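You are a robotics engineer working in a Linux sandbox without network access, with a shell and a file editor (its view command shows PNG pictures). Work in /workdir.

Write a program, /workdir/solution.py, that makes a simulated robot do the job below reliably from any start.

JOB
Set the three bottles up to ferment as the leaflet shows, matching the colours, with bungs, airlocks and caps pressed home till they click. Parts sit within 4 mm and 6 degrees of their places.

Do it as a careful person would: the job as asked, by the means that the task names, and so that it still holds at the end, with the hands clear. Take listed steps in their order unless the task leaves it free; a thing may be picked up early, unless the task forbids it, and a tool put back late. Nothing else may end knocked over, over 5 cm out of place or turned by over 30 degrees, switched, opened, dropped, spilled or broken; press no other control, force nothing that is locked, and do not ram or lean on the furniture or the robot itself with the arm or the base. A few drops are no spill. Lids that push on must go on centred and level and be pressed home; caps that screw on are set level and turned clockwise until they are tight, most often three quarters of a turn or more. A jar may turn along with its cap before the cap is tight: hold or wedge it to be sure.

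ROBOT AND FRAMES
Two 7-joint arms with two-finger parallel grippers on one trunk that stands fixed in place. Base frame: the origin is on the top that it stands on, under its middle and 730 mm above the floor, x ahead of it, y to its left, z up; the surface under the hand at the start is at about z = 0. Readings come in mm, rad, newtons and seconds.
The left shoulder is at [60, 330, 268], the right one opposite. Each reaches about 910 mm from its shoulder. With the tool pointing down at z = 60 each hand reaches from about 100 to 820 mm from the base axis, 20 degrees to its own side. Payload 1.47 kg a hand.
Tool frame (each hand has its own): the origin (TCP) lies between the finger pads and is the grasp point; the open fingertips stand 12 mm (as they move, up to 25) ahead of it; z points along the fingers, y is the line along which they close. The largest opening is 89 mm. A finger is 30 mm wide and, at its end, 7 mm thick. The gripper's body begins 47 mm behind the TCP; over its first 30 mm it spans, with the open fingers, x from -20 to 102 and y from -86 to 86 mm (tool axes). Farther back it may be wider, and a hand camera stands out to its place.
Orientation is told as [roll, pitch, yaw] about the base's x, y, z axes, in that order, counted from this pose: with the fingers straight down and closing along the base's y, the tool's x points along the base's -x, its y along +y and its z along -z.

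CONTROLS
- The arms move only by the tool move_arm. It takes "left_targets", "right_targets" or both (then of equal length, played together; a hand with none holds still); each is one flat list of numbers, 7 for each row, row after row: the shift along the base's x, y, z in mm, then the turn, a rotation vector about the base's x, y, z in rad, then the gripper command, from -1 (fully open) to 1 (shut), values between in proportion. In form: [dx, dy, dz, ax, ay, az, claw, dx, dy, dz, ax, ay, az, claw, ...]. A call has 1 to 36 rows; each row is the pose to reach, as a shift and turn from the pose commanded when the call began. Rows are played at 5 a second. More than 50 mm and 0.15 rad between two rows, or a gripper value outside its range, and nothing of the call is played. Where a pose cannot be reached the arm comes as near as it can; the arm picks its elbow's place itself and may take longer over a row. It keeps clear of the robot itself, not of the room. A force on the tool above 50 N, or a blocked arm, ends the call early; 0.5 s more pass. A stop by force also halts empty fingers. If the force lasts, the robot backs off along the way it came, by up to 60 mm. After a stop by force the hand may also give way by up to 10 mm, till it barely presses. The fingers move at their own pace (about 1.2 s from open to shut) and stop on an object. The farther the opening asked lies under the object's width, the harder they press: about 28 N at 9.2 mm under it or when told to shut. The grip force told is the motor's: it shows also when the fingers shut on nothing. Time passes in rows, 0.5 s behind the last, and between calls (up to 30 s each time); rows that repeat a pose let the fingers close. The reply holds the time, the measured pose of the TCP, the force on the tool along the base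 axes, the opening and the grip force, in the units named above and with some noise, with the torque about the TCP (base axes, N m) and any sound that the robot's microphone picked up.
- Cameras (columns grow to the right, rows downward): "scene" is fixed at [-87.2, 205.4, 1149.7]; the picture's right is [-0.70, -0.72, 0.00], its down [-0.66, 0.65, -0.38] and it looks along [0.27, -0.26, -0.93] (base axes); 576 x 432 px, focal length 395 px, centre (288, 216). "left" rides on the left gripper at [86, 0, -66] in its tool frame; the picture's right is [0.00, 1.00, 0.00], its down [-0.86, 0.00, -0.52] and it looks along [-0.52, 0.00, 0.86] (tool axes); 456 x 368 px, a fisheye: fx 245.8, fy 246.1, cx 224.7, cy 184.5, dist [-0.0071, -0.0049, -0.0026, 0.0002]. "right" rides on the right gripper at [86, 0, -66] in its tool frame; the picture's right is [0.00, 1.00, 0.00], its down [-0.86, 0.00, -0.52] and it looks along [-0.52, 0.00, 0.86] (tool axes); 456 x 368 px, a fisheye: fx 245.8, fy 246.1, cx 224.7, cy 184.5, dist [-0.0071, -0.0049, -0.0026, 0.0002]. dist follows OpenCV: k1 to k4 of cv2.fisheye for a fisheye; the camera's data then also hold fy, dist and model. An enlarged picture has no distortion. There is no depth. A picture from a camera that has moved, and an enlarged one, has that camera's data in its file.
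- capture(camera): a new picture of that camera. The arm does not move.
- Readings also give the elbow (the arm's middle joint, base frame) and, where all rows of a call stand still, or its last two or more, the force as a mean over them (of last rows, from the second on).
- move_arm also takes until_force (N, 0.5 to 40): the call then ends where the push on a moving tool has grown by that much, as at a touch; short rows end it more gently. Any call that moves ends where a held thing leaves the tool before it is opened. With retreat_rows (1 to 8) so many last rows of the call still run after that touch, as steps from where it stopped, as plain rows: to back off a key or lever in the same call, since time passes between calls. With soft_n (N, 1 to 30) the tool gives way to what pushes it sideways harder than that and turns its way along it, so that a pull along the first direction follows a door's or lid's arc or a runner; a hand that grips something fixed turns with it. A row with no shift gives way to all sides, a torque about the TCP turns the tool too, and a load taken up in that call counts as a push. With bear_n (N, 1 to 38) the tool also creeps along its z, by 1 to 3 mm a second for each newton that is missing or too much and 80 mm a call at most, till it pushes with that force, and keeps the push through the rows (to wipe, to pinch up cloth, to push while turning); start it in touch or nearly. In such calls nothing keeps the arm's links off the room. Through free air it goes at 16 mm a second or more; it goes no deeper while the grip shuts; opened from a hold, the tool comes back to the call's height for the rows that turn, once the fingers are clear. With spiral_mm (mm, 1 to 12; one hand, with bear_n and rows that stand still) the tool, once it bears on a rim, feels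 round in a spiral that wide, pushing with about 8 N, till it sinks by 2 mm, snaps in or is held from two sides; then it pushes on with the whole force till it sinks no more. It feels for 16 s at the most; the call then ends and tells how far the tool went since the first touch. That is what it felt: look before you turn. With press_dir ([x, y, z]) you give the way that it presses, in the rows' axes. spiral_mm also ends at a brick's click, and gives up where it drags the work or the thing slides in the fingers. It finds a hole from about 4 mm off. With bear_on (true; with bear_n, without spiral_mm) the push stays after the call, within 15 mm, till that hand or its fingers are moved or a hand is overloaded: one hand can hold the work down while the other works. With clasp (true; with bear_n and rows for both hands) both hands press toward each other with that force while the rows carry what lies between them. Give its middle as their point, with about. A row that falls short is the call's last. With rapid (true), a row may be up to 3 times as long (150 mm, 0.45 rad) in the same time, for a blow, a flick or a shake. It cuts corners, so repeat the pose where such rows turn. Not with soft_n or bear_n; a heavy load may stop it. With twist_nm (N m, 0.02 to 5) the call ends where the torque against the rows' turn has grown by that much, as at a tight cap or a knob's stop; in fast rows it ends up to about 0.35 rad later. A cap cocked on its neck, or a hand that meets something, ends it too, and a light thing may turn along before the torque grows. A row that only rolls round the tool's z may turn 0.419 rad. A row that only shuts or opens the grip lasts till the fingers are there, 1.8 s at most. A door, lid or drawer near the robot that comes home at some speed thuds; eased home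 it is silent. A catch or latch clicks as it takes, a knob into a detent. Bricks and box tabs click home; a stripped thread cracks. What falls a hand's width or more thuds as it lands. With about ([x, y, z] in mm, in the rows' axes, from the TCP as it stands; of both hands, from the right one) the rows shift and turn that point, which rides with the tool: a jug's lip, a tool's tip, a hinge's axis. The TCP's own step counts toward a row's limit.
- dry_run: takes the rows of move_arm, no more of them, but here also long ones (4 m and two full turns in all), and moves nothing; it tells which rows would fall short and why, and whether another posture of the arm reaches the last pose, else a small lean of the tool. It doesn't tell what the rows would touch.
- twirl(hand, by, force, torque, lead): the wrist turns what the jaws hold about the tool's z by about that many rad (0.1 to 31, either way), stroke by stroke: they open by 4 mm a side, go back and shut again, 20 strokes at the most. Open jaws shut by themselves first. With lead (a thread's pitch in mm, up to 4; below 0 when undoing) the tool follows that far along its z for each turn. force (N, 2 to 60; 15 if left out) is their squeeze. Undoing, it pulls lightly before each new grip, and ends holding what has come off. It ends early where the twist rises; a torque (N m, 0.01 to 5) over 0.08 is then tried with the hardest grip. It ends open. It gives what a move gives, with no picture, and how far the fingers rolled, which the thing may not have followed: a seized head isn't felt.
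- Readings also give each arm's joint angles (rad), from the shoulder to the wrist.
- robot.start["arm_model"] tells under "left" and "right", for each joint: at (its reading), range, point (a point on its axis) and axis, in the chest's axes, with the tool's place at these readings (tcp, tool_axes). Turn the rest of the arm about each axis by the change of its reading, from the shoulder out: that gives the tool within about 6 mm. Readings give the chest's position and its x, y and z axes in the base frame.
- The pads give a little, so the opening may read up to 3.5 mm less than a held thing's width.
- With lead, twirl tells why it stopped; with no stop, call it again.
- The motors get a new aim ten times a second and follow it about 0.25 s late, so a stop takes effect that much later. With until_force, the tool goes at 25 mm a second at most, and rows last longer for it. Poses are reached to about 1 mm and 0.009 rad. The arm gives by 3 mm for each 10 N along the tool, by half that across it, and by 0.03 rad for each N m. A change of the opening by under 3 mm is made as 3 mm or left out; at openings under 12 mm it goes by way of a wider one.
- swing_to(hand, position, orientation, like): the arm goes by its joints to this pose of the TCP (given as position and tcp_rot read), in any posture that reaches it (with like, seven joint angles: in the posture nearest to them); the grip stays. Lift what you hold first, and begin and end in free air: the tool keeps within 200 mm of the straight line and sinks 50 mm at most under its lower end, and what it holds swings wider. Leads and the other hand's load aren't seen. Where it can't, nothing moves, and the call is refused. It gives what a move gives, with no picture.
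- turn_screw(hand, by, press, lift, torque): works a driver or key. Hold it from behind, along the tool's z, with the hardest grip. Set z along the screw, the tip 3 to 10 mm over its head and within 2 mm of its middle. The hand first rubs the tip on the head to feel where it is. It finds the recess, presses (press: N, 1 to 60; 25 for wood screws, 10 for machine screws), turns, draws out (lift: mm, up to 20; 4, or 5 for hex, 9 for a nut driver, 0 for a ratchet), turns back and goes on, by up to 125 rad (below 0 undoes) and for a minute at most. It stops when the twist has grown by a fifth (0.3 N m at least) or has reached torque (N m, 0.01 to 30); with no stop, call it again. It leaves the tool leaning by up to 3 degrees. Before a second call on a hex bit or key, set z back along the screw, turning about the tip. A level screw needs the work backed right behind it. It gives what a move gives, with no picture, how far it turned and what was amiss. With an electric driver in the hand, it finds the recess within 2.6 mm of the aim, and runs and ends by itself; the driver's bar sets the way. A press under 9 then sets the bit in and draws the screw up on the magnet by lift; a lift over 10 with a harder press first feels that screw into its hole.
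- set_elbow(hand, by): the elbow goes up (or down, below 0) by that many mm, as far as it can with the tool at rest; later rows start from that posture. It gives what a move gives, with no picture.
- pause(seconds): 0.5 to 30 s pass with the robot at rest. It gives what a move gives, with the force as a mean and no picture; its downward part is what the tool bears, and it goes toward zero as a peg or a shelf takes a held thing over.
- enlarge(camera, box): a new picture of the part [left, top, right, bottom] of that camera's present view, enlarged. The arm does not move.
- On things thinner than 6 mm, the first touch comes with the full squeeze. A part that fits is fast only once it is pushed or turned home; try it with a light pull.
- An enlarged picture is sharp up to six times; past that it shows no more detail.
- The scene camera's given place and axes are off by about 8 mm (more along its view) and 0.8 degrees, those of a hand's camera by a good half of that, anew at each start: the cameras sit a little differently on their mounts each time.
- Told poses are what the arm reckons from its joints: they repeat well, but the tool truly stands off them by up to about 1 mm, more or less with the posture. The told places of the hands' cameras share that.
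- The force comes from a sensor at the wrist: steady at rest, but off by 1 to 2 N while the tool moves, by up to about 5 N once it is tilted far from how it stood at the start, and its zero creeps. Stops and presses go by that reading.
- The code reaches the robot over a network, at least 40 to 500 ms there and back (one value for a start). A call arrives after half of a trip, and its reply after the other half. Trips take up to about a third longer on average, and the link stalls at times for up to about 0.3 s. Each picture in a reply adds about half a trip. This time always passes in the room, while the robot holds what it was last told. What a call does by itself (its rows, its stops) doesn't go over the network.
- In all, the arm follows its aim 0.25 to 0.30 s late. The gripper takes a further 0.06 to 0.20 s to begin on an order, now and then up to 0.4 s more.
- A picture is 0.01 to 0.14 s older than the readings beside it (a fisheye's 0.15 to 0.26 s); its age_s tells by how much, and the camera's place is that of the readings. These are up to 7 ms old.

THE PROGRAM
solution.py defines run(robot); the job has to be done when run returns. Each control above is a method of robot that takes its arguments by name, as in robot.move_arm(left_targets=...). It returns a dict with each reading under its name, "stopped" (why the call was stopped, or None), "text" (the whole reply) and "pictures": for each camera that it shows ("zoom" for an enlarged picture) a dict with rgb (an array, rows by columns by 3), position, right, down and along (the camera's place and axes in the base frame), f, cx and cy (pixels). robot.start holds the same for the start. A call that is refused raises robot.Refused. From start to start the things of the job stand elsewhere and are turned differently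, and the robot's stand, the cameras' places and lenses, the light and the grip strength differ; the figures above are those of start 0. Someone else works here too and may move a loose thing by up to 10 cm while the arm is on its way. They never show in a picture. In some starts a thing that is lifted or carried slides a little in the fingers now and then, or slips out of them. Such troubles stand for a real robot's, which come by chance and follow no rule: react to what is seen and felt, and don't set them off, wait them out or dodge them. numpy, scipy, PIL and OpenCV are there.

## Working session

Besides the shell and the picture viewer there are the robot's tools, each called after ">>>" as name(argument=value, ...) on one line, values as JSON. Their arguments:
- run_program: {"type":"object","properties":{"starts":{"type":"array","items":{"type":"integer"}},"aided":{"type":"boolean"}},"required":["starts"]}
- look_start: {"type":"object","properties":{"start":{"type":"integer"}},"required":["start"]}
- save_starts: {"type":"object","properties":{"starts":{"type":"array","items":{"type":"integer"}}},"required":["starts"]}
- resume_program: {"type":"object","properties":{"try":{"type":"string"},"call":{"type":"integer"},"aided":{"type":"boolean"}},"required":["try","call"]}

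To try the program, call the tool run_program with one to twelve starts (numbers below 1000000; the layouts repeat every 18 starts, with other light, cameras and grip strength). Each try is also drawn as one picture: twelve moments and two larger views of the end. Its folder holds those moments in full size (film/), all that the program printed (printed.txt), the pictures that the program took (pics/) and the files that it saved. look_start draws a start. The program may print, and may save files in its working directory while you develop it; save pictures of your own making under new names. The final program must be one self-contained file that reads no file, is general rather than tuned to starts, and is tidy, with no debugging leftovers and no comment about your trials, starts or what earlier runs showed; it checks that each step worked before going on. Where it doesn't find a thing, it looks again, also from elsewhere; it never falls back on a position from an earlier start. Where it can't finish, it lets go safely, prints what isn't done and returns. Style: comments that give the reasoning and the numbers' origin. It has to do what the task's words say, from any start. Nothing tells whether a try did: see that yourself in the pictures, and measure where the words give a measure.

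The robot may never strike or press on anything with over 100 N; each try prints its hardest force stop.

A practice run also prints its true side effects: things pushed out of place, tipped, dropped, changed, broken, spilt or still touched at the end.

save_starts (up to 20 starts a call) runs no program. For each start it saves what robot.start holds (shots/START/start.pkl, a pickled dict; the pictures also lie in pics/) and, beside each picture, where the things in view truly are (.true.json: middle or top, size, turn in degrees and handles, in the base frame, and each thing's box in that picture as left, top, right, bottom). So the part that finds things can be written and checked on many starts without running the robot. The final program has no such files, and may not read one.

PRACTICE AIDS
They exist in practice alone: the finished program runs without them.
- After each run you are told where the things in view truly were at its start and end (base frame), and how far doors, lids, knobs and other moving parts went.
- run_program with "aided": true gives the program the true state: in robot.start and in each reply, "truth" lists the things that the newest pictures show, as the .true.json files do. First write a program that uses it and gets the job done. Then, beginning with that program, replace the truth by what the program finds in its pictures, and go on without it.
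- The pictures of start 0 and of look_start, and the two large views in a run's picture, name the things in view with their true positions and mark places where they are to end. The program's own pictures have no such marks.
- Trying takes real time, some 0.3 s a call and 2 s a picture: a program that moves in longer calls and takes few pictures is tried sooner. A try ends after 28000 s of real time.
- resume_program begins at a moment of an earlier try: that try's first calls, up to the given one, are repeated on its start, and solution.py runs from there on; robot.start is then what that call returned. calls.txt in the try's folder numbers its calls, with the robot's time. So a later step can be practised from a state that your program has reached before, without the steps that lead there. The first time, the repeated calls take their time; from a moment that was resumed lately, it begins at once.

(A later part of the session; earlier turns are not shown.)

```bash
cd /workdir && cat src/e_world.py src/f_find.py
```

```text
# ---------------------------------------------------------------------------- clearance

ROOMY = 30.0  # more clearance than this is of no further use


@dataclass
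class Box:
    centre: np.ndarray
    half: tuple
    axes: np.ndarray = field(default_factory=lambda: np.eye(3))

    def distance(self, points):
        out = np.abs((points - self.centre) @ self.axes) - self.half
        deepest = np.maximum(np.maximum(out[..., 0], out[..., 1]), out[..., 2])
        return length(np.maximum(out, 0)) + np.minimum(deepest, 0)


@dataclass
class Drum:
    """A cylinder, or with a bore a tube."""
    centre: np.ndarray
    axis: np.ndarray
    radius: float
    half: float
    bore: float = -np.inf

    def distance(self, points):
        offset = points - self.centre
        along = offset @ self.axis
        out = np.sqrt(np.maximum(length(offset) ** 2 - along ** 2, 0))
        out, along = np.maximum(out - self.radius, self.bore - out), np.abs(along) - self.half
        return np.where((out > 0) & (along > 0), np.sqrt(out ** 2 + along ** 2), np.maximum(out, along))


@dataclass
class Ball:
    centre: np.ndarray
    radius: float

    def distance(self, points):
        return length(points - self.centre) - self.radius


def column(place, radius, low, high, bore=-np.inf):
    return Drum(np.array([place[0], place[1], (low + high) / 2]), UP, radius, (high - low) / 2, bore)


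def slab(top):
    """Everything under a height."""
    return Box(UP * (top - 500), (5000, 5000, 500))


def drums_of(parts):
    return [Drum(part.at((low + high) / 2), part.axis, radius, (high - low) / 2)
            for part in parts for radius, low, high in part.kind.drums]


def clearance(balls, obstacles):
    """For each pose of an array (pose, ball, 5), the least room beyond the wanted margins."""
    room = np.full(len(balls), ROOMY)
    for first in range(0, balls.shape[1], 26):  # neighbours are ruled out together
        bunch = balls[:, first:first + 26]
        centres, need = bunch[..., :3], bunch[..., 3] + bunch[..., 4]
        middle = centres.mean(1)
        extent = (length(centres - middle[:, None]) + need).max(1)
        for obstacle in obstacles:
            near = obstacle.distance(middle) - extent < room
            if near.any():
                room[near] = np.minimum(room[near],
                                        (obstacle.distance(centres[near]) - need[near]).min(1))
    return room


def robot_obstacles(arm, other, posture):
    """What of the robot is in an arm's way: mast, feet, and the other arm in this posture."""
    out = [Box(np.array([-30, 0, 75]), (75, 50, 75)), Box(np.array([-75, 0, 450]), (75, 40, 450))]
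    for foot in (arm.chain.foot, other.chain.foot):
        out += [column(foot, 64, 0, 12), column(foot, 48, 0, 315)]
    hand = carried(np.array([(0, 0, -30, 90, 0), (70, 0, -75, 45, 0), (0, 0, -130, 65, 0),
                             (0, 0, -210, 50, 0)]), *other.chain.forward(posture[None])[:2])
    links = other.chain.link_balls(posture[None])
    return out + [Ball(ball[:3], ball[3] + 10) for ball in np.hstack([hand, links])[0]]


def room_at(arm, q, balls, obstacles):
    """The clearance of the hand, given as balls, and of the links at some postures."""
    position, axes, _, _ = arm.chain.forward(q)
    links = arm.chain.link_balls(q)[:, 9:]  # from the elbow on: the rest rises from the foot
    return np.minimum(clearance(carried(balls, position, axes), obstacles),
                      clearance(links, obstacles))


def polar_of(chain, q):
    """A posture as radius, bearing, height, heading against the bearing, and tilt."""
    position, axes = (a[0] for a in chain.forward(q[None])[:2])
    offset = position - chain.foot
    heading, tilt = heading_and_tilt(axes)
    bearing = heading_of(offset)
    return np.array([np.hypot(*offset[:2]), bearing, offset[2], wrap(heading - bearing), tilt])


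def solve_polar(chain, rows):
    radius, bearing, height, heading, tilt = np.atleast_2d(rows).T
    position = chain.foot + level(bearing) * radius[:, None] + np.outer(height, UP)
    return chain.solve(position, tool_axes(bearing + heading, tilt))


def route(arm, goal, obstacles):
    """Postures that take the arm to the goal posture clear of the obstacles, or None.

    The way leads round the arm's own foot, and higher and nearer to it if it has to. The
    heading never passes 180 degrees against the bearing, where the last joint ends.
    """
    chain, start = arm.chain, arm.posture
    balls = hand_balls(max(arm.opening, arm.asked_opening))
    if arm.load:
        balls = np.vstack([balls, arm.load.balls(5)])
    upright = arm.load is not None and arm.load.kind.family == "bottle"
    ends = polar_of(chain, start), polar_of(chain, goal)
    wanted = min(15, *(room_at(arm, np.array([start, goal]), balls, obstacles) - 4))
    ways = [[]]
    for height, farthest in ((0, 900), (330, 560), (400, 520), (470, 470), (540, 400)):
        for keep in (1,) if upright else (1, 0):
            raised = [np.array([np.clip(r, 240, farthest), bearing, max(z, height),
                                np.clip(heading, -2.6, 2.6), tilt * keep])
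                      for r, bearing, z, heading, tilt in ends]
            ways += [raised[:1], raised[1:], raised]
    best, best_room = None, min(wanted, 0) - 3
    for way in ways:
        rows = []
        for a, b in zip([ends[0]] + way, way + [ends[1]]):
            # Short legs stay near the straight line, and keep a bottle in a tilted hand level.
            rolls = abs(b[3] - a[3]) * (upright and max(abs(a[4]), abs(b[4])) > 0.1)
            legs = int(max(abs(b[1] - a[1]) / 0.9, rolls / 0.8)) + 1
            rows += list(np.linspace(a, b, legs + 1)[1:])
        stops, valid = solve_polar(chain, rows)
        if not valid[:-1].all():
            continue
        stops[-1] = goal
        passed = np.vstack([np.linspace(a, b, int(np.abs(b - a).max() / 0.06) + 2)
                            for a, b in zip([start, *stops], stops)])
        if upright and (chain.forward(passed)[1] @ arm.load.axis)[:, 2].min() < np.cos(20 * DEGREE):
            continue
        room = room_at(arm, passed, balls, obstacles).min()
        if room > best_room:
            best, best_room = stops, room
        if room >= wanted:
            break
    return best


# ---------------------------------------------------------------------------- finding

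CELL = 3.0  # of the plan views, which cover all of the top that a hand can reach
PLAN_X, PLAN_Y = np.arange(-30, 800, CELL), np.arange(-780, 810, CELL)


def plane(xs, ys, height):
    x, y = np.meshgrid(xs, ys, indexing="ij")
    return np.dstack([x, y, np.full(x.shape, float(height))])


def stencil(reach, height=0):
    """The points of a square patch of a plan view round (0, 0)."""
    offsets = np.arange(-int(reach / CELL), int(reach / CELL) + 1) * CELL
    return plane(offsets, offsets, height)


def mean_under(image, mask):
    return cv2.filter2D(image, -1, np.float32(mask / mask.sum()))


def best_cell(score, height=0.0):
    i, j = np.unravel_index(score.argmax(), score.shape)
    return score[i, j], np.array([PLAN_X[i], PLAN_Y[j], height])


class Plans:
    """Plan views: the mean of a cue over all pictures at each point of a level plane.

    A point inside a thing has the thing's colour from every side; a point that only lies
    before or behind it in one picture has not. Pixels of known things have no say.
    """

    def __init__(self, views):
        self.views, self.sights, self.maps = views, {}, {}

    def __call__(self, cue, height):
        height = 4 * round(height / 4)
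        if height not in self.sights:
            points, self.sights[height] = plane(PLAN_X, PLAN_Y, height), []
            for view in self.views:
                # Beyond 55 degrees from the vertical too much stands in the way.
                steep = np.linalg.norm((points - view.eye)[..., :2], axis=2) < 1.4 * view.eye[2]
                pixels = view.project(points[steep])
                shown = view.shows(points[steep], pixels, 1000)
                steep[steep] = shown
                self.sights[height].append((steep, np.float16(pixels[shown])))
        if (cue, height) not in self.maps:
            total, count = np.zeros((2, len(PLAN_X), len(PLAN_Y)), np.float32)
            for view, (shown, pixels) in zip(self.views, self.sights[height]):
                total[shown] += sample(view.cue(cue), pixels)
                count += shown
            self.maps[cue, height] = total / (count + 0.3)
        return self.maps[cue, height]


def find_rings(plans):
    """The three rings, as the best row of their colours at the tray's pitch."""
    band = np.abs(np.linalg.norm(stencil(45), axis=2) - 35) < 5
    purple, yellow, green = (mean_under(plans(colour, TRAY_TOP + 20), band) for colour in COLOURS)
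    rows = []
    for step in level(np.arange(0, 360, 2) * DEGREE) * RING_PITCH:
        cells = np.round(step[:2] / CELL).astype(int)
        row = np.roll(purple, cells, (0, 1)) * yellow * np.roll(green, -cells, (0, 1))
        rows.append((*best_cell(row, TRAY_TOP + 1), step))
    score, middle, step = max(rows, key=lambda row: row[0])
    if score < 0.1 ** 3:
        raise Mishap("the tray's rings are not to be seen")
    return [Part(kind, middle + step * k) for kind, k in zip(RINGS, (-1, 0, 1))]


def find_rectangle(image, half, headings, counted, allowed=1):
    """Middle and axes of the rectangle whose border stands out best in a plan view."""
    points, found = stencil(np.hypot(*half) + 15), []
    for heading in headings * DEGREE:
        axes = turn(UP * heading)
        distance = Box(np.zeros(3), (*half, 100), axes).distance(points)
        border = (np.abs(distance) < 12) & counted(points @ axes)
        score = mean_under(image, border & (distance < 0)) - mean_under(image, border & (distance > 0))
        found.append((*best_cell(score * allowed), axes))
    return max(found, key=lambda f: f[0])


class Bench:
    """What stands fixed: the top with its walls, the tray, the rack and the leaflet."""

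    def __init__(self, rings, feet):
        self.rings, self.feet = rings, feet
        self.middle = rings[1].origin * [1, 1, 0]
        self.axes = turn(UP * (heading_of(rings[0].origin - rings[2].origin) - np.pi / 2))
        self.socket = Part(SOCKET, self.on_tray(0, -171, SOCKET_TOP))
        self.tray = Box(self.on_tray(0, -16, 9), (55, 180, 9), self.axes)
        # The tray is screwed to the top, whose far edge meets a wall; a second wall stands
        # 170 beyond its right edge.
        self.top = Box(self.middle + [-45, 0, 0], (445, 700, 500))
        self.walls = [Box(self.middle + [900, 0, 0], (500, 3000, 3000)),
                      Box(self.middle + [0, -1370, 0], (3000, 500, 3000))]
        self.rack, self.pegs, self.leaflet = None, [], []

    def on_tray(self, *offset):
        return self.middle + self.axes @ offset

    def find_leaflet(self, plans):
        """An A3 board that leans back by 30 degrees on a base 193 deep; its foot shows."""
        ahead = plane(PLAN_X, PLAN_Y, 0)[..., 0] - self.middle[0]
        score, middle, axes = find_rectangle(plans("light", 8), (96, 210), np.arange(-30, 31, 1.5),
                                             lambda points: points[..., 0] < -60,
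                                             (ahead > 165) & (ahead < 340))
        if score < 0.15:
            raise Mishap("the leaflet is not to be seen")
        lean = turn([0, 30 * DEGREE, 0])
        board = Part(LEAFLET, middle + axes @ [-96, 0, 7], axes @ lean[:, 2])
        board, _ = fit(board, plans.views, (8, 15, 0), (0, 0, 0.03), (24, 16, 8, 4, 2))
        axes = turn(UP * heading_of(board.axis))
        middle = board.origin + axes @ [96, 0, -7]
        self.leaflet = [Box(board.middle + axes @ lean @ [3, 0, 0], (4, 211, 150), axes @ lean),
                        Box(middle + UP * 4, (97, 211, 4), axes),
                        Box(middle + axes @ [45, 0, 100], (50, 200, 100), axes)]
        return score

    def find_rack(self, plans):
        """A board 220 by 70 by 12 with four pegs, 26 wide and 38 high, at a pitch of 55."""
        image = plans("wood", 12) * (self.tray.distance(plane(PLAN_X, PLAN_Y, 12)) > 3)
        score, middle, axes = find_rectangle(image, (35, 110), np.arange(-90, 90, 2),
                                             lambda points: True)
        if score < 0.25:
            raise Mishap("the rack is not to be seen")
        self.rack = Box(middle + UP * 6, (36, 111, 6), axes)
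        self.pegs = [middle + axes[:, 1] * y + UP * 12 for y in (-90, -30, 30, 90)]
        return score

    def free(self, points):
        """Which points of the top a loose part's middle can be over."""
        taken = [self.leaflet[1], Box(np.array([-30, 0, 0]), (60, 40, 9)),
                 *(column(foot, 62, -9, 9) for foot in self.feet)]
        return (self.top.distance(points) < -15) & np.all([t.distance(points) > 8 for t in taken], 0)

    def floor(self, point):
        """The height of what a thing at this place would stand on."""
        for board in (self.tray, self.rack):
            if board.distance(np.append(point[:2], board.centre[2])) < 0:
                return 2 * board.centre[2]
        return 0.0

    def obstacles(self):
        return [slab(0), *self.walls, *self.leaflet, self.tray, self.rack,
                *drums_of([self.socket]),
                *(column(ring.origin, 38, 0, TRAY_TOP + 26, 32) for ring in self.rings),
                *(column(peg, 14, 0, 38) for peg in self.pegs)]


def resting(kind, axis, floor):
    """A part with this axis whose middle is over (0, 0) and that rests on this height."""
    shape = kind.shape
    height = shape.length / 2 if abs(axis[2]) > 0.5 else shape.radius
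    return Part(kind, UP * (floor + height) - axis * shape.length / 2, axis)


def likeness(plans, part):
    """For each cell, how well the plan views show such a part there, and bare ground round it."""
    low, high = part.kind.showy
    showy = [replace(drum) for drum, (_, start, end) in zip(drums_of([part]), part.kind.drums)
             if start < high and end > low]
    heights = {round(part.at(low + share * (high - low))[2]) for share in (0.25, 0.5, 0.75)}
    scores = []
    for height in heights:
        points = stencil(part.kind.shape.radius + abs(part.axis[:2]).max() * 80 + 15, height)
        distance = np.min([drum.distance(points) for drum in showy], 0)
        image = plans(part.kind.cue, height)
        scores.append(mean_under(image, distance < max(-2.5, distance.min() + 1))
                      - 0.7 * mean_under(image, (distance > 5) & (distance < 13)))
    return np.mean(scores, 0)


def measure(part, views, bench, reaches=(4, 2, 1)):
    """Fit a roughly known part. Gives it, and the share of its outline that is seen.

    A picture tells a distance poorly, so a lying part counts as flat on its ground unless
    it fits clearly better leaning on something.
    """
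    if stands(part):
        return fit(part, views, (5, 5, 0.3), 0, reaches)
    flat = resting(part.kind, unit(part.axis * [1, 1, 0]), bench.floor(part.middle))
    flat, support = fit(flat.moved(part.middle * [1, 1, 0]), views, (5, 5, 0.3), (0, 0, 0.2), reaches)
    leaning, better = fit(part, views, (5, 5, 3), (0.1, 0.1, 0.2), reaches)
    ground = min(bench.floor(leaning.at(end)) for end in (0, part.kind.shape.length))
    if better > support + 0.08 and leaning.heights[0] > ground - 3:
        return leaning, better
    return flat, support


def nearest_views(views, part, count):
    """The views that show most of the part largest."""
    points = part.balls(0)[:, :3]

    def worth(view):
        shown = view.shows(points, view.project(points)).mean()
        return shown ** 2 * view.focal[0] / np.linalg.norm(view.eye - part.middle)
    return sorted(views, key=worth, reverse=True)[:count]


def find_parts(plans, bench, kind, count, known=()):
    """Up to count parts of a kind, the surest first."""
    floors = (0, 12) if kind is THERMOMETER else (0, TRAY_TOP)
    ways = []  # groups of ways to rest, of which each group's best is tried at a place
    for floor in floors:
        ways.append([resting(kind, UP, floor)])
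        if kind.family in ("bung", "airlock"):
            ways.append([resting(kind, -UP, floor)])
        if kind.family != "bottle":
            steps = 36 if kind in (AIRLOCK, THERMOMETER) else 8
            ways.append([resting(kind, level(h), floor) for h in np.arange(steps) * 2 * np.pi / steps])
    groups = []
    for group in ways:
        scores = np.array([likeness(plans, part) for part in group])
        groups.append((group, scores.max(0), scores.argmax(0)))
    points = plane(PLAN_X, PLAN_Y, 0)
    free = bench.free(points)
    found = []
    for attempt in range(count + 5):
        score, place = best_cell(np.max([scores for _, scores, _ in groups], 0) * free)
        sure = [support for _, support in found if support > 0.55]
        if score < 0.15 or len(sure) >= count:
            break
        near = np.linalg.norm(points - place, axis=2) < 20
        trials = []
        for group, scores, which in groups:
            own_score, own_place = best_cell(scores * near * free)
            if own_score > 0.6 * score:
                part = group[which.flat[(scores * near * free).argmax()]].moved(own_place)
                trials += [part, flipped(part)] if len(group) > 1 else [part]
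        fits = [measure(part, nearest_views(plans.views, part, 5), bench) for part in trials]
        part, support = max(fits, key=lambda f: f[1] * plausibility(f[0], bench))
        if not any(overlap(part, other) for other in [*known, *(p for p, _ in found)]):
            found.append((part, support))
            flat = part.moved(-UP * part.middle[2])
            free &= np.min([drum.distance(points) for drum in drums_of([flat])], 0) > 6
        free &= np.linalg.norm(points - place, axis=2) > 12
    return [part for part, support in sorted(found, key=lambda f: -f[1])[:count] if support > 0.3]


def confirm(part, views, bench, reaches):
    """Measure a part anew near its last place. Tells whether it is there."""
    found, support = measure(part, views, bench, reaches)
    if support > 0.3:
        part.origin, part.axis = found.origin, found.axis
    return support > 0.3


def flipped(part):
    """The part the other way round, with its thickest stretch where it was."""
    _, low, high = max(part.kind.drums, key=lambda drum: drum[0] * (drum[2] - drum[1]))
    return Part(part.kind, part.at(low + high), -part.axis)


def plausibility(part, bench):
    """Less than 1 for a part that would stand in the air or in a board, or on its head."""
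    gap = part.heights[0] - bench.floor(part.middle)
    aloft = gap < -5 or gap > (20 if part.kind in (AIRLOCK, THERMOMETER) else 4)
    return (0.7 if aloft else 1) * (0.95 if part.axis[2] < -0.5 else 1)


def overlap(a, b):
    """Whether two parts lie in each other by more than the error of a first sight."""
    return clearance(a.balls(-9)[None], drums_of([b]))[0] < 0
```

```bash
cd /workdir && cat src/g_plan.py
```

```text
# ---------------------------------------------------------------------------- grasps

NOTCH = 15 * DEGREE  # the step of the headings and tilts that are tried
GAP = 4.5            # between a pad and the part, as the fingers pass it
EASY, FAIR = 11, 15  # costs of a move: one beyond FAIR is worth a detour


@dataclass(eq=False)
class Hold:
    """A way to have a part between the pads."""
    part: Part      # in the tool frame
    contact: float  # the place on its axis that is gripped
    lean: float     # the tool's tilt while the part is upright, or at any time if held endwise
    width: float
    cost: float

    @property
    def endwise(self):
        return abs(self.part.axis[1]) > 0.5


@dataclass(eq=False)
class Stance:
    """A pose of the hand at a part, which it comes to and leaves straight from above."""
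    hold: Hold
    heading: float
    rise: float
    posture: np.ndarray  # at the upper end
    cost: float

    def pose_at(self, part):
        position, axes = poses_at(part, [self.hold], np.array([self.heading]))
        return position[0], axes[0]


@lru_cache(None)
def holds_of(kind, cramped):
    """All holds in which only the pads touch; for cramped places also those near a pad's edge."""
    holds = []
    edges = product((0, -8, 8), (0, 3)) if cramped else [(0, 0)]
    for (aside, short), (rank, (radius, contact, past)), lean in product(
            edges, enumerate(kind.grips if cramped else kind.grips[:2]), np.arange(-12, 12) * NOTCH):
        axis = np.array([np.sin(lean), 0, -np.cos(lean)])
        point = np.array([aside, 0, fingertip(2 * radius) - past + short])
        part = Part(kind, point - axis * contact, axis)
        if clearance(hand_balls(2 * radius + 3.2)[None], drums_of([part]))[0] >= 0:
            cost = 0.5 * rank + abs(aside) / 8 + short / 2 + 3 * (radius < 5)
            holds.append(Hold(part, contact, lean, 2 * radius, cost))
    if cramped and kind is AIRLOCK:  # one that lies along something can be taken by its ends
        size = kind.shape.length
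        for sign, aside, tilt in product((-1, 1), (0, -7, 7), np.arange(-2, 3) * NOTCH):
            origin = np.array([aside, -sign * size / 2, fingertip(size) - 7])
            holds.append(Hold(Part(kind, origin, np.array([0.0, sign, 0.0])), size / 2, tilt, size,
                              5 + abs(aside) / 7))
    return holds


def stands(part):
    return abs(part.axis[2]) > np.cos(10 * DEGREE)


def poses_at(part, holds, headings):
    """The tool's poses that give these holds. A lying part sets the heading, but for its sign."""
    lean, sideways = np.array([(hold.lean, hold.part.axis[1]) for hold in holds]).T
    slope = 0.0 if part.axis[2] > 0 else np.pi
    if not stands(part):
        own = heading_of(part.axis)
        sign = np.where(np.cos(headings - own) > 0, 1, -1)
        headings = own + np.where(sideways, sideways * np.pi / 2, (sign < 0) * np.pi)
        slope = np.where(sideways, 0, sign * np.arccos(part.axis[2]))
    axes = tool_axes(headings, wrap(lean - slope))
    contact = np.array([hold.contact for hold in holds])[:, None]
    gripped = np.array([hold.part.at(hold.contact) for hold in holds])
    return part.at(contact) - (axes @ gripped[..., None])[..., 0], axes


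def hand_room(position, axes, width, obstacles):
    """The room of the fingers over the top, of the fingers beside things, and of the rest.

    The first obstacle is the top. The tips reach lowest once they have closed.
    """
    closed = carried(finger_balls(width), position, axes)
    fingers = np.hstack([closed, carried(finger_balls(width + 2 * GAP), position, axes)])
    body = carried(np.vstack([HAND_BODY, HAND_CAMERA]), position, axes)
    return np.array([clearance(closed, obstacles[:1]), clearance(fingers, obstacles[1:]),
                     clearance(body, obstacles)])


def stances(arm, part, holds, obstacles, clear_height):
    """The best stance for each hold that the arm can take; the tips come from clear_height."""
    headings = np.arange(24) * NOTCH if stands(part) else heading_of(part.axis) + np.array([0, np.pi])
    if stands(part):
        holds = [hold for hold in holds if -hold.part.axis[2] * part.axis[2] > 0.4]
    elif abs(part.axis[2]) > 0.15:
        holds = [hold for hold in holds if not hold.endwise]
    if not holds:
        return {}
    index, heading = grid(np.arange(len(holds)), headings)
    position, axes = poses_at(part, [holds[i] for i in index], heading)
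    tilt = np.abs(heading_and_tilt(axes)[1])
    width = np.array([hold.width for hold in holds])[index]
    rise = np.maximum(clear_height - position[:, 2] - axes[:, 2, 2] * 22 + 15 * np.sin(tilt), 30)
    # The wrist lies 258 behind the TCP and reaches 645 from the shoulder.
    stretch = np.linalg.norm(position - 258 * axes[..., 2] - arm.chain.shoulder, axis=1)
    cost = np.where((tilt < 65 * DEGREE) & (stretch < 645), 2 * tilt ** 2 + 2 * tilt, np.inf)
    near = [obstacles[0]] + [o for o in obstacles[1:] if o.distance(part.middle) < 420]
    for own in set(width):
        now = np.flatnonzero((cost < np.inf) & (width == own))
        floor, fingers, body = hand_room(position[now], axes[now], own, near)
        fits = (floor > 0.7) & (fingers > 0) & (body > 0)
        cost[now] += np.where(fits, 4 / (1 + np.abs(fingers)) + 12 / (3 + np.abs(body)), np.inf)
    now = np.flatnonzero(cost < np.inf)
    if not len(now):
        return {}
    upper, valid = arm.chain.solve(position[now] + np.outer(rise[now], UP), axes[now])
    q, room, strain = upper, ROOMY, 0
    for share in (1, 0.6, 0.25, 0):
        there = position[now] + np.outer(rise[now] * share, UP)
        q, reached = arm.chain.follow(q, there, axes[now])
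        valid &= reached & (clearance(carried(HAND_BODY, there, axes[now]), obstacles) > 0)
        room = np.minimum(room, clearance(arm.chain.link_balls(q)[:, 9:], obstacles))
        strain = np.maximum(strain, arm.chain.strain(q))
    strain = strain + 0.1 * np.abs(upper - arm.posture).max(1)  # between equals, the nearest
    cost[now] += np.where(valid & (room > 0), 10 / (5 + np.abs(room)) + strain, np.inf)
    best = {}
    for i, posture in zip(now, upper):
        hold = holds[index[i]]
        if cost[i] < (best[hold].cost if hold in best else np.inf):
            best[hold] = Stance(hold, heading[i], rise[i], posture, cost[i])
    return best


@dataclass(eq=False)
class Move:
    """One part taken from where it is to a target."""
    arm: Arm
    part: Part
    target: Part
    pick: Stance
    place: Stance
    failures: int = 0  # of moves like it

    def resembles(self, other):
        return (self.arm is other.arm and self.part.kind is other.part.kind
                and length(self.part.middle - other.part.middle) < 20
                and abs(self.pick.hold.lean - other.pick.hold.lean) < 1.5 * NOTCH
                and np.cos(self.pick.heading - other.pick.heading) > 0.8)

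    @property
    def cost(self):
        """A seat is found best with an upright hand; an airlock that lay needs half a right angle."""
        hold, usual = self.pick.hold, 45 * DEGREE if self.part.kind is AIRLOCK else 15 * DEGREE
        slant = max(0, abs(hold.lean) - usual) / NOTCH * (self.target.origin[2] > 17)
        return hold.cost + self.pick.cost + self.place.cost + 3 * slant + 3 * self.failures


def cheapest(moves):
    return min(moves, key=lambda move: move.cost, default=None)


class Scene:
    """What is where, and which move is to be made next."""

    def __init__(self, arms, bench):
        self.arms, self.bench = arms, bench
        self.loose = []
        self.stacks = [[], [], [], []]  # in the three rings, and in the socket
        self.steps = [list(zip(kinds, range(3))) for kinds in
                      (BOTTLES, BUNGS, [AIRLOCK] * 3, [FLOAT] * 3, [CAP] * 3)] + [[(THERMOMETER, 3)]]
        self.failed = []  # moves that did not work
        self.memo = {}

    def undone(self):
        """The steps that are left, each as its kinds and their stacks."""
        left = [[(kind, i) for kind, i in step if all(p.kind is not kind for p in self.stacks[i])]
                for step in self.steps]
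        return [step for step in left if step]

    def unpressed(self):
        return [part for part in sum(self.stacks, [])
                if SEATS[part.kind.family].clicks and not part.pressed]

    def seat_of(self, i):
        """The thing that takes the next part of a stack."""
        below = [part for part in self.stacks[i] if part.kind is not FLOAT]
        return below[-1] if below else [*self.bench.rings, self.bench.socket][i]

    def target(self, kind, i, height=None):
        height = SEATS[kind.family].release if height is None else height
        return Part(kind, np.append(self.seat_of(i).origin[:2], height))

    def parts(self):
        return self.loose + sum(self.stacks, [])

    def parts_before(self, kind):
        """The stacks as they will be when a kind's last part is due."""
        parts = []
        for step in self.steps:
            parts += [self.target(k, i, SEATS[k.family].home) for k, i in step]
            if step[0][0].family == kind.family:
                return parts[:-len(step)] if len(step) == 1 else parts
        return parts

    def obstacles(self, arm, parts, other_posture=None):
        other = next(a for a in self.arms if a is not arm)
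        posture = other.parked if other_posture is None else other_posture
        return self.bench.obstacles() + drums_of(parts) + robot_obstacles(arm, other, posture)

    def stances(self, arm, part, cramped, parts, clear_height):
        key = (arm.name, part.kind, *part.origin, *part.axis, cramped, tuple(parts), clear_height)
        if key not in self.memo:
            self.memo[key] = stances(arm, part, holds_of(part.kind, cramped),
                                     self.obstacles(arm, parts), clear_height)
        return self.memo[key]

    def hover_height(self, part):
        """Where the tips wait till the place has been looked at: over any thing set there."""
        tallest = max(other.heights[1] for other in [part, *self.loose]
                      if other is part or other.kind is not THERMOMETER)
        return round(max(tallest + 25, part.heights[1] + 48, 100))

    def picks(self, arm, part, cramped, parts):
        return self.stances(arm, part, cramped, parts, self.hover_height(part))

    def move(self, part, target, parts, entry=0.0):
        """The best way to take a part to a target among these parts, or None."""
        parts = [other for other in parts if other is not part]
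        clear_height = round(max(entry, target.heights[0] + 20) + 40 + target.kind.shape.length)
        for cramped in (False, True):
            moves = []
            for arm in self.arms:
                picks = self.picks(arm, part, cramped, parts)
                places = picks and self.stances(arm, target, cramped, parts, clear_height)
                moves += [Move(arm, part, target, picks[hold], places[hold])
                          for hold in picks if hold in places]
            for move in moves:
                move.failures = sum(map(move.resembles, self.failed))
            best = cheapest(moves)
            if best and best.cost < EASY:
                break
        return best

    def move_home(self, part, i, parts):
        return self.move(part, self.target(part.kind, i), parts, SEATS[part.kind.family].entry)

    def free_spots(self, part, near):
        """Places on the bare top with room for the hand, those near a point first."""
        x, y = grid(np.arange(170, 620, 25), np.arange(-520, 620, 25))
        spots = np.column_stack([x, y, np.full(len(x), 25.0)])
        others = [other for other in self.loose if other is not part]
        room = np.min([o.distance(spots) for o in self.obstacles(self.arms[0], others)[1:]], 0)
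        room = np.minimum(room, np.minimum(self.bench.tray.distance(spots) - 15,
                                           -self.bench.top.distance(spots) - 40))
        cost = np.linalg.norm(spots - near, axis=1) - 6 * np.minimum(room, 95)
        chosen = []
        for i in np.argsort(cost):
            if room[i] > 55 and all(np.linalg.norm(spots[i] - spot) > 70 for spot in chosen):
                chosen.append(spots[i])
        return [spot * [1, 1, 0] for spot in chosen[:10]]

    def rests(self, part, i):
        """Poses on free spots from which a part might go to its stack more easily."""
        seat = self.seat_of(i).origin
        foot = min((arm.chain.foot for arm in self.arms), key=lambda f: np.linalg.norm(f - seat))
        for spot in self.free_spots(part, (part.middle + seat) / 2):
            if part.kind not in (AIRLOCK, THERMOMETER):
                yield resting(part.kind, UP, 0).moved(spot)
            if part.axis[2] < 0.9 or part.kind in (AIRLOCK, THERMOMETER):
                for twist in (0, 0.9, -0.9):  # the lower end points away from the arm
                    yield resting(part.kind, level(heading_of(foot - spot) + twist), 0).moved(spot)

    def move_aside(self, part, i):
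        """A move to a free spot from which the part can be put on its stack, or None."""
        present = [other for other in self.parts() if other is not part]
        if part.detours >= 3 or not any(self.picks(arm, part, True, present) for arm in self.arms):
            return None
        later = self.parts_before(part.kind)
        later = [other for other in later if other.kind is not part.kind
                 or np.linalg.norm((other.origin - self.seat_of(i).origin)[:2]) > 30]
        found = []
        for rest in self.rests(part, i):
            if first := self.move(part, rest, present):
                if second := self.move_home(rest, i, later + [p for p in self.loose if p is not part]):
                    found.append((first.cost + second.cost, first))
                    if second.cost < EASY or len(found) > 3:
                        break
        return min(found, key=lambda f: f[0])[1] if found else None

    def stack_for(self, part):
        """The nearest stack that lacks such a part."""
        wanting = [i for step in self.undone() for kind, i in step if kind is part.kind]
        return min(wanting, key=lambda i: np.linalg.norm(self.seat_of(i).origin - part.origin))

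    def in_the_way(self, part):
        """Whether a part lies on the tray, or the stacks would shut it in."""
        due = self.undone()[0][0][0].family
        if part.kind.family == due:
            return False
        if clearance(part.balls(3)[None], [replace(self.bench.tray, half=(36, 175, 100))])[0] < 0:
            return True
        later = self.parts_before(part.kind)
        return not any(self.picks(arm, part, cramped, later)
                       for cramped in (False, True) for arm in self.arms)

    def next_move(self):
        """The next move, and the stack that it leads to, which is None for a move aside."""
        step, self.memo = self.undone()[0], {}
        for part in self.loose:
            if not part.vetted and self.in_the_way(part):
                if move := self.move_aside(part, self.stack_for(part)):
                    return move, None
            part.vetted = True
        ready = [part for part in self.loose if any(part.kind is kind for kind, _ in step)]
        moves = {(part, i): self.move_home(part, i, self.parts())
                 for part in ready for kind, i in step if kind is part.kind}
        if not moves:
            raise Mishap(f"no {step[0][0].name} is to be seen")
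        # Share the parts out so that the fewest need a detour, and begin with the easiest.
        sharings = [[(part, i) for part, (_, i) in zip(order, step) if (part, i) in moves]
                    for order in permutations(ready + [None] * (len(step) - len(ready)), len(step))]

        def cost(pair):
            return moves[pair].cost if moves[pair] else 100
        pairs = sorted(min(sharings, key=lambda s: sum(cost(p) - 200 for p in s)), key=cost)
        if cost(pairs[0]) < FAIR:
            return moves[pairs[0]], pairs[0][1]
        for part, i in pairs:
            if not part.detours and (move := self.move_aside(part, i)):
                return move, None
        if moves[pairs[0]]:
            return moves[pairs[0]], pairs[0][1]
        part, i = pairs[0]
        if move := self.move_aside(part, i):
            return move, None
        # Else its neighbours have to go, if the part can be had without them.
        neighbours = sorted((p for p in self.loose if p is not part and p.kind is not THERMOMETER),
                            key=lambda p: length(p.middle - part.middle))
        for gone in ([0], [1], [2], [0, 1], [0, 1, 2]):
            gone = [neighbours[k] for k in gone if k < len(neighbours)]
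            left = [p for p in self.parts() if p is not part and p not in gone]
            if any(self.picks(arm, part, True, left) for arm in self.arms):
                for other in gone:
                    if move := self.move_aside(other, self.stack_for(other)):
                        return move, None
        raise Mishap(f"no way was found to fetch the {part.kind.name}")
```

```bash
cd /workdir && cat src/h_look.py src/i_job.py
```

```text
# ---------------------------------------------------------------------------- looking

# Poses round an arm's own foot as radius, bearing, height, heading and tilt (degrees), for
# the left arm; the right arm's are mirrored. The camera looks straight down at tilt 31 and
# back toward the foot at tilt 0. At 360 the hand clears everything on the top.
SURVEY = [(400, -60, 360, 0, 25), (340, -25, 370, 0, 31), (340, 5, 370, 0, 31),
          (330, 10, 370, 0, 0), (330, -20, 370, 0, 0), (350, -55, 370, 0, 0)]
OUTER_SURVEY = [(340, 40, 370, 0, 31), (330, 55, 370, 0, 0)]  # no wall stands on the left
ELSEWHERE = (40, -9, 0, 25, 0)
PARKED = {"left": (280, 60, 450, 0, 0), "right": (250, 35, 480, 0, 0)}
TUCKED = (250, 5, 480, 0, 0)  # for the right arm, while the wall's place is not known


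def corners_round(parts, margin):
    """The corners of a box round each ball of these parts."""
    balls = np.vstack([part.balls(margin) for part in parts])
    signs = np.column_stack(grid([-1, 1], [-1, 1], [-1, 1]))
    return (balls[:, None, :3] + signs * (0.7 * balls[:, 3] + margin)[:, None, None]).reshape(-1, 3)


class Surveyor:
    """The two arms as carriers of cameras, and the scene that they have seen."""

    def __init__(self, robot):
        self.link = Link(robot)
        self.arms = self.left, self.right = Arm(self.link, "left"), Arm(self.link, "right")
        for arm in self.arms:
            arm.parked = self.polar_posture(arm, PARKED[arm.name])
        self.scene = None
        # Till the top has been seen: anything up to the leaflet's height, and a near wall.
        self.feared = [slab(290), Box(np.array([0, -1060, 0]), (2000, 500, 2000))]

    def other(self, arm):
        return self.right if arm is self.left else self.left

    def obstacles(self, arm, without=None):
        other = self.other(arm)
        if self.scene is None:
            return self.feared + robot_obstacles(arm, other, other.posture)
        parts = [part for part in self.scene.parts() if part is not without]
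        return self.scene.obstacles(arm, parts, other.posture)

    def polar_posture(self, arm, pose):
        mirror = 1 if arm is self.left else -1
        q, _ = solve_polar(arm.chain, np.multiply(pose, [1, mirror * DEGREE, 1, DEGREE, DEGREE]))
        return q[0]

    def travel(self, arm, goal):
        if np.abs(goal - arm.posture).max() < 0.05:
            return
        stops = route(arm, goal, self.obstacles(arm))
        if stops is None:
            raise Mishap(f"the {arm.name} arm has no clear way")
        for q in stops:
            if arm.swing(q):
                raise Mishap(f"the {arm.name} arm was stopped on its way")

    def robot_balls(self):
        feet = [balls_on_line(foot + UP * 25, foot + UP * 280, 50, 6) + [(*foot, 64, 4)]
                for foot in (arm.chain.foot for arm in self.arms)]
        return np.vstack([self.left.balls(), self.right.balls(), *feet])

    def capture(self, arm):
        arm.settle()
        picture = self.link.call("capture", camera=arm.name)["pictures"][arm.name]
        return View(picture, arm, self.robot_balls())

    def enlarge(self, arm, points):
        """An enlarged picture that takes in these points."""
        arm.settle()
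        whole = View(arm.camera(), arm)
        pixels = whole.project(points)
        low = np.clip(np.floor(pixels.min(0)), 0, whole.size - 40)
        high = np.clip(np.ceil(pixels.max(0)), low + 40, whole.size)
        reply = self.link.call("enlarge", camera=arm.name, box=[int(v) for v in (*low, *high)])
        return View(reply["pictures"]["zoom"], arm, self.robot_balls())

    def sweep(self, arm, shift=0):
        """Pictures of an arm's half of the top; the shift gives other points of view."""
        views = []
        for pose in SURVEY + (OUTER_SURVEY if arm is self.left else []):
            self.travel(arm, self.polar_posture(arm, np.add(pose, np.multiply(shift, ELSEWHERE))))
            views.append(self.capture(arm))
        if arm.grey is None:
            arm.grey = top_grey(views)
        return views

    def calibrate(self, arm, rings):
        """Turn the hand over the nearest ring at two heights: only a true mount fits all views."""
        ring = min(rings, key=lambda ring: length(ring.origin - arm.chain.foot))
        offset = ring.origin - arm.chain.foot
        radius, bearing = np.clip(length(offset[:2]), 260, 560), heading_of(offset)
        whole, close = [], []
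        for height, headings in ((330, (-120, 0, 120)), (200, (150, 50, -50, -150))):
            for heading in headings:
                q, _ = solve_polar(arm.chain, [radius, bearing, height, heading * DEGREE, 0])
                self.travel(arm, q[0])
                whole.append(self.capture(arm))
                close.append(self.enlarge(arm, corners_round([ring], 22)))
        arm.mount, miss = fit_mount(close, ring)
        if miss > 0.5:
            raise Mishap(f"the {arm.name} camera could not be calibrated")
        return whole

    def first_survey(self, shift):
        """Calibrate both cameras and find what stands fixed. Gives the pictures."""
        for arm in self.arms:
            arm.move(arm.position + UP * max(0, 380 - arm.position[2]))
        self.travel(self.right, self.polar_posture(self.right, TUCKED))
        views = self.sweep(self.left, shift)
        for view in views:
            view.screen([])
        rings = find_rings(Plans(views))
        # Over the tray nothing is taller than a bottle; the leaflet stands behind it.
        self.feared[:1] = [slab(160), Box(rings[1].origin + [430, 0, 0], (300, 2000, 270))]
        views += self.calibrate(self.left, rings)
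        self.travel(self.left, self.left.parked)
        views += self.sweep(self.right, shift) + self.calibrate(self.right, rings)
        for view in views:
            view.remount(view.arm.mount)
            view.screen([])
        plans = Plans(views)
        rings = [fit(ring, nearest_views(views, ring, 8), (5, 5, 0))[0] for ring in find_rings(plans)]
        bench = Bench(rings, [arm.chain.foot for arm in self.arms])
        bench.find_leaflet(plans)
        bench.find_rack(plans)
        self.scene = Scene(self.arms, bench)
        return views

    def survey(self, shift):
        """Look at the whole top, and take stock of the parts anew."""
        if self.scene is None:
            views = self.first_survey(shift)
        else:
            views = []
            for arm in self.arms:
                self.travel(self.other(arm), self.other(arm).parked)
                views += self.sweep(arm, shift)
        scene, found = self.scene, []
        wanted = [kind for step in scene.undone() for kind, _ in step]
        placed = sum(scene.stacks, [])
        # Bottles come first, since they hide much; the faint white things come last.
        for kinds in (BOTTLES, [*BUNGS, FLOAT, CAP, THERMOMETER, AIRLOCK]):
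            for view in views:
                view.screen([part.balls(3) for part in placed + found], scene.bench.leaflet)
            plans = Plans(views)
            for kind in kinds:
                if kind in wanted:
                    found += find_parts(plans, scene.bench, kind, wanted.count(kind), placed + found)
        scene.loose = found

    def screened(self, view, part, *more):
        """The view, with all that may hide this part noted in it."""
        others = [other for other in self.scene.parts() if other is not part]
        view.screen([other.balls(1) for other in (*others, *more)], self.scene.bench.leaflet)
        return view

    def review(self, view):
        """Make sure that the loose parts near the hand are where they were seen."""
        for part in self.scene.loose:
            if length((part.middle - view.arm.position)[:2]) < 230:
                points = part.balls(0)[:, :3]
                pixels = self.screened(view, part).project(points)
                if view.shows(points, pixels).all() and view.holds(pixels, 30).all():
                    if not confirm(part, [view], self.scene.bench, (6, 3, 1.5)):
                        raise Mishap(f"the {part.kind.name} is not where it was")


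# ---------------------------------------------------------------------------- the job

SQUEEZE = 9.5  # an opening this far under a part's width gives the full grip
# Where to try once a part has come down on the rim, in tolerances of the seat: along the
# camera's line of sight first, where a picture tells least, then across it.
OFFSETS = [(0, 0), (0, 0), (1, 0), (-1, 0), (0, 1), (0, -1), (2, 0), (-2, 0), (3, 0), (-3, 0)]
PATIENCE = 7  # mishaps in a row, with no part put in its place between them


class Job(Surveyor):
    def __init__(self, robot):
        super().__init__(robot)
        self.current = None  # the move that is under way

    def approach(self, arm, stance):
        self.travel(self.other(arm), self.other(arm).parked)
        self.travel(arm, stance.posture)
        arm.way_out = arm.position[2]

    def rise(self, arm):
        """Leave a place straight upward."""
        if arm.way_out is not None:
            height = max(arm.way_out, arm.position[2])
            arm.move(np.append(arm.position[:2], height), step=25, hold=2)
        arm.way_out = None

    def grips(self, arm, width):
        """Whether the pads are on something this wide; they give by up to 3.5."""
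        return -5 < arm.opening - width < 3 and arm.reading("grasp_force") > 8

    def check_grip(self, move):
        if not self.grips(move.arm, move.pick.hold.width):
            move.arm.load = None
            raise Mishap(f"the {move.part.kind.name} is not in the fingers")

    def fetch(self, move):
        """Look at a part from above and from near, grip it, and lift it.

        Tells whether it could: seen from near, the part may leave the fingers no room.
        """
        arm, part, stance, hold = move.arm, move.part, move.pick, move.pick.hold
        arm.set_opening(hold.width + 2 * GAP)
        self.approach(arm, stance)
        views = [self.capture(arm)]
        self.review(views[0])
        position, axes = stance.pose_at(part)
        hover = UP * min(part.heights[1] + 38 - position[2], stance.rise)
        arm.move(position + hover, axes, hold=2)
        views.append(self.enlarge(arm, corners_round([part], 10)))
        views = [self.screened(view, part) for view in views]
        if not confirm(part, views, self.scene.bench, (4, 2, 1)):
            raise Mishap(f"the {part.kind.name} is not where it was")
        position, axes = stance.pose_at(part)
        if hand_room(position[None], axes[None], hold.width, self.obstacles(arm, part)).min() < -1:
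            self.rise(arm)
            return False
        if length((position - arm.position)[:2]) > 1.5:
            arm.move(position + hover, axes)
        if arm.move(position, axes, until_force=6):
            if arm.position[2] > position[2] + 2.5:
                raise Mishap(f"the fingers met something beside the {part.kind.name}")
            arm.move(arm.position + UP * 2)
        arm.set_opening(max(hold.width - SQUEEZE, 0))
        self.check_grip(move)
        off = part.into(*arm.measured()).at(hold.contact) - hold.part.at(hold.contact)
        arm.load = hold.part.moved(off * [1, 0, 1])  # the pads have centred it between them
        self.scene.loose.remove(part)
        self.rise(arm)
        self.check_grip(move)
        if part.kind is AIRLOCK:  # it is clear, and shows best now, against the dark top
            self.measure_load(arm, self.enlarge(arm, corners_round([arm.carried()], 10)))
        return True

    def measure_load(self, arm, view):
        """See how the load sits: it can slide and turn between the pads, but not across them.

        The camera tells its distance poorly, so it counts as having slid only if that fits
        clearly better. Against the room, a clear part is not lighter than its background.
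        """
        view.screen([])
        position, axes = arm.measured()
        load = arm.carried()
        cue = "glass" if load.kind is AIRLOCK else None
        found, support = fit(load, [view], 0.7, (0.005, 0.01, 0.005), (1.5, 0.8), cue, axes)
        slid, better = fit(load, [view], (3, 0.7, 3), (0.01, 0.08, 0.01), (6, 3, 1.5, 0.8), cue, axes)
        if better > support + 0.12:
            found, support = slid, better
        if support > 0.5:
            arm.load = found.into(position, axes)
        return support

    def bring(self, arm, target, **manner):
        """Move so that the load takes the target's pose, by what the joints measure now."""
        position, axes = arm.measured()
        load = arm.carried()
        twist = np.cross(load.axis, target.axis)
        twist = turn(twist * (length(twist) > 0.012))  # less than that is the joints' play
        shift = target.origin - position - twist @ (load.origin - position)
        return arm.move(arm.position + shift, twist @ arm.axes, **manner)

    def measure_seat(self, move, i, views):
        """Take a picture of the load together with its seat, so that the camera's errors cancel."""
        arm, seat = move.arm, self.scene.seat_of(i)
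        self.check_grip(move)
        load, rim = arm.carried(), np.append(seat.origin[:2], SEATS[move.part.kind.family].entry)
        reach = min(seat.kind.shape.radius, 38 if seat.kind in RINGS else 20) + 8
        around = level(np.arange(8) * np.pi / 4) * reach
        view = self.enlarge(arm, np.vstack([rim + around, rim + around - UP * 15,
                                            corners_round([load], 5)]))
        self.measure_load(arm, view)
        views.append(self.screened(view, seat, arm.carried()))
        found, support = fit(seat, views[-2:], (2, 2, 0.7), 0, (4, 2, 1))
        if support > 0.3:
            seat.origin = np.append(found.origin[:2], seat.origin[2])
        return support

    def insert(self, move, i):
        """Lower the load into its seat. If it stops on the rim, lift it and try a little aside."""
        arm, kind, views = move.arm, move.part.kind, []
        seat = SEATS[kind.family]
        self.approach(arm, move.place)
        if self.measure_seat(move, i, views) < 0.3:
            raise Mishap(f"the {self.scene.seat_of(i).kind.name} is not where it was")
        for offset in OFFSETS:
            self.bring(arm, self.scene.target(kind, i, seat.entry + 12), step=20, hold=2)
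            self.measure_seat(move, i, views)
            aside = turn(UP * heading_and_tilt(arm.axes)[0])[:, :2] @ offset * seat.tolerance
            target = self.scene.target(kind, i, seat.entry + 4).moved(aside)
            for _ in range(3):
                self.bring(arm, target, hold=1)
                if length((arm.carried().origin - target.origin)[:2]) < 0.3 * seat.tolerance:
                    break
            self.check_grip(move)
            self.link.sounds.clear()
            bottom = seat.release - (0 if kind is FLOAT else 4)
            for force in (5, 12):  # a touch first; more only for a part that is in and rubs
                arm.move(arm.position - UP * (arm.carried().origin[2] - bottom), step=3,
                         until_force=force)
                depth = seat.entry - arm.carried().origin[2]
                if depth > seat.entry - seat.release - 3.2:
                    return
                if depth < 4:
                    break
            self.check_grip(move)
        raise Mishap(f"the {kind.name} does not go into its place")

    def let_go(self, move):
        move.arm.load = None
        move.arm.set_opening(move.pick.hold.width + 2 * GAP)
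        self.rise(move.arm)

    def check_placed(self, arm, part):
        """See that a part that was let go sits where it should, within the job's 4 mm."""
        view = self.screened(self.enlarge(arm, corners_round([part], 10)), None)
        view.screen([])
        found, support = fit(part, [view], (2, 2, 3), 0, (6, 3, 1.5))
        return support

    def set_down(self, move, stance, target):
        """Put the load on the top, or back where it was."""
        arm = move.arm
        self.approach(arm, stance)
        self.check_grip(move)
        self.measure_load(arm, self.enlarge(arm, corners_round([arm.carried()], 10)))
        self.bring(arm, target.moved(UP * 35), step=20)
        self.bring(arm, target.moved(-UP * 4), step=4, until_force=4)
        rest = arm.carried()
        self.let_go(move)
        self.scene.loose.append(replace(rest, detours=move.part.detours + 1, vetted=True))

    def press(self, part):
        """Press a push fit home with the fingertips: a grip would slide at 24 N."""
        opening = 14  # the tips then span the hole of a bung and the mouth of an airlock
        top = part.kind.shape.length
        hold = Hold(Part(part.kind, UP * (fingertip(opening) + top), -UP), top, 0, opening, 0)
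        others = [other for other in self.scene.parts() if other is not part]
        options = []
        for arm in self.arms:
            obstacles = self.scene.obstacles(arm, others)
            idle = np.abs(arm.posture - arm.parked).max() < 0.1
            options += [(stance.cost + 2 * idle, arm, stance) for stance in
                        stances(arm, part, [hold], obstacles, part.heights[1] + 45).values()]
        if not options:
            raise Mishap(f"no hand can press the {part.kind.name}")
        _, arm, stance = min(options, key=lambda option: option[0])
        arm.set_opening(opening)
        self.approach(arm, stance)
        position, axes = stance.pose_at(part)
        # They click at 5 to 35 N. The arm gives 1 mm for 1.7 N, so 34 mm is way enough; the
        # stop comes 0.3 s late, so the harder pushes go slower.
        for force, step in ((22, 2), (33, 1.3), (40, 1.2)):
            arm.move(position + UP * 4, axes, step=25)
            self.link.sounds.clear()
            arm.move(position - UP * 34, step=step, until_force=force)
            if self.link.clicked():
                part.pressed = True
                break
        self.rise(arm)
        if not part.pressed:
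            raise Mishap(f"the {part.kind.name} did not click")
        part.origin[2] = SEATS[part.kind.family].home

    def step(self):
        """Press one part, or make one move."""
        self.current = None
        for part in self.scene.unpressed():
            return self.press(part)
        move, i = self.scene.next_move()
        self.current, kind = move, move.part.kind
        if not self.fetch(move):
            self.scene.failed.append(move)
        elif i is None:
            self.set_down(move, move.place, move.target)
            print(f"moved the {kind.name} to a handier place")
        else:
            self.insert(move, i)
            seat = SEATS[kind.family]
            placed = self.scene.target(kind, i, seat.release if seat.clicks else seat.home)
            placed.pressed = self.link.clicked()
            self.scene.stacks[i].append(placed)
            self.let_go(move)
            self.check_placed(move.arm, placed)
            print(f"put the {kind.name} in its place")

    def recover(self):
        """Get the hands free and out from between the things."""
        for arm in self.arms:
            holds = arm.load is not None and self.grips(arm, self.current.pick.hold.width)
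            if not holds:
                arm.load = None
                if arm.reading("grasp_force") > 8:
                    arm.set_opening(min(arm.opening + 2 * GAP, FULL_OPENING))
            self.rise(arm)
            if holds:
                self.set_down(self.current, self.current.pick, self.current.part)
            arm.set_opening(FULL_OPENING)

    def left_to_do(self):
        if self.scene is None:
            return ["everything: the top could not be surveyed"]
        places = [f"over the {ring.name}" for ring in RINGS] + ["in the socket"]
        return ([f"pressing the {part.kind.name} home" for part in self.scene.unpressed()]
                + [f"the {kind.name} {places[i]}" for kind, i in sum(self.scene.undone(), [])])

    def work(self):
        """Go on step by step; after a mishap, look at the top again, each time from elsewhere."""
        stale, mishaps, least = True, 0, np.inf
        while self.left_to_do() and mishaps < PATIENCE:
            try:
                if stale:
                    self.recover()
                    self.survey((mishaps + 1) % 3 - 1)
                    stale = False
                else:
                    self.step()
            except Mishap as mishap:
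                print(f"{mishap}; looking again")
                stale, mishaps = True, mishaps + 1
                if self.current:
                    self.scene.failed.append(self.current)
            if self.scene and len(sum(self.scene.undone(), [])) < least:
                mishaps, least = 0, len(sum(self.scene.undone(), []))

    def finish(self):
        """Put down whatever is held, and take the hands away."""
        try:
            self.recover()
            for arm in self.arms:
                self.travel(arm, arm.parked)
        except Mishap as mishap:
            print(mishap)
            for arm in self.arms:
                if arm.load:  # lower it where it is, till it rests on something
                    arm.way_out = arm.position[2]
                    arm.move(arm.position - UP * (arm.carried().heights[0] + 5), until_force=4)
                    self.let_go(self.current)


def run(robot):
    job = Job(robot)
    job.work()
    job.finish()
    left = job.left_to_do()
    print("not done: " + "; ".join(left) if left else "done")
```

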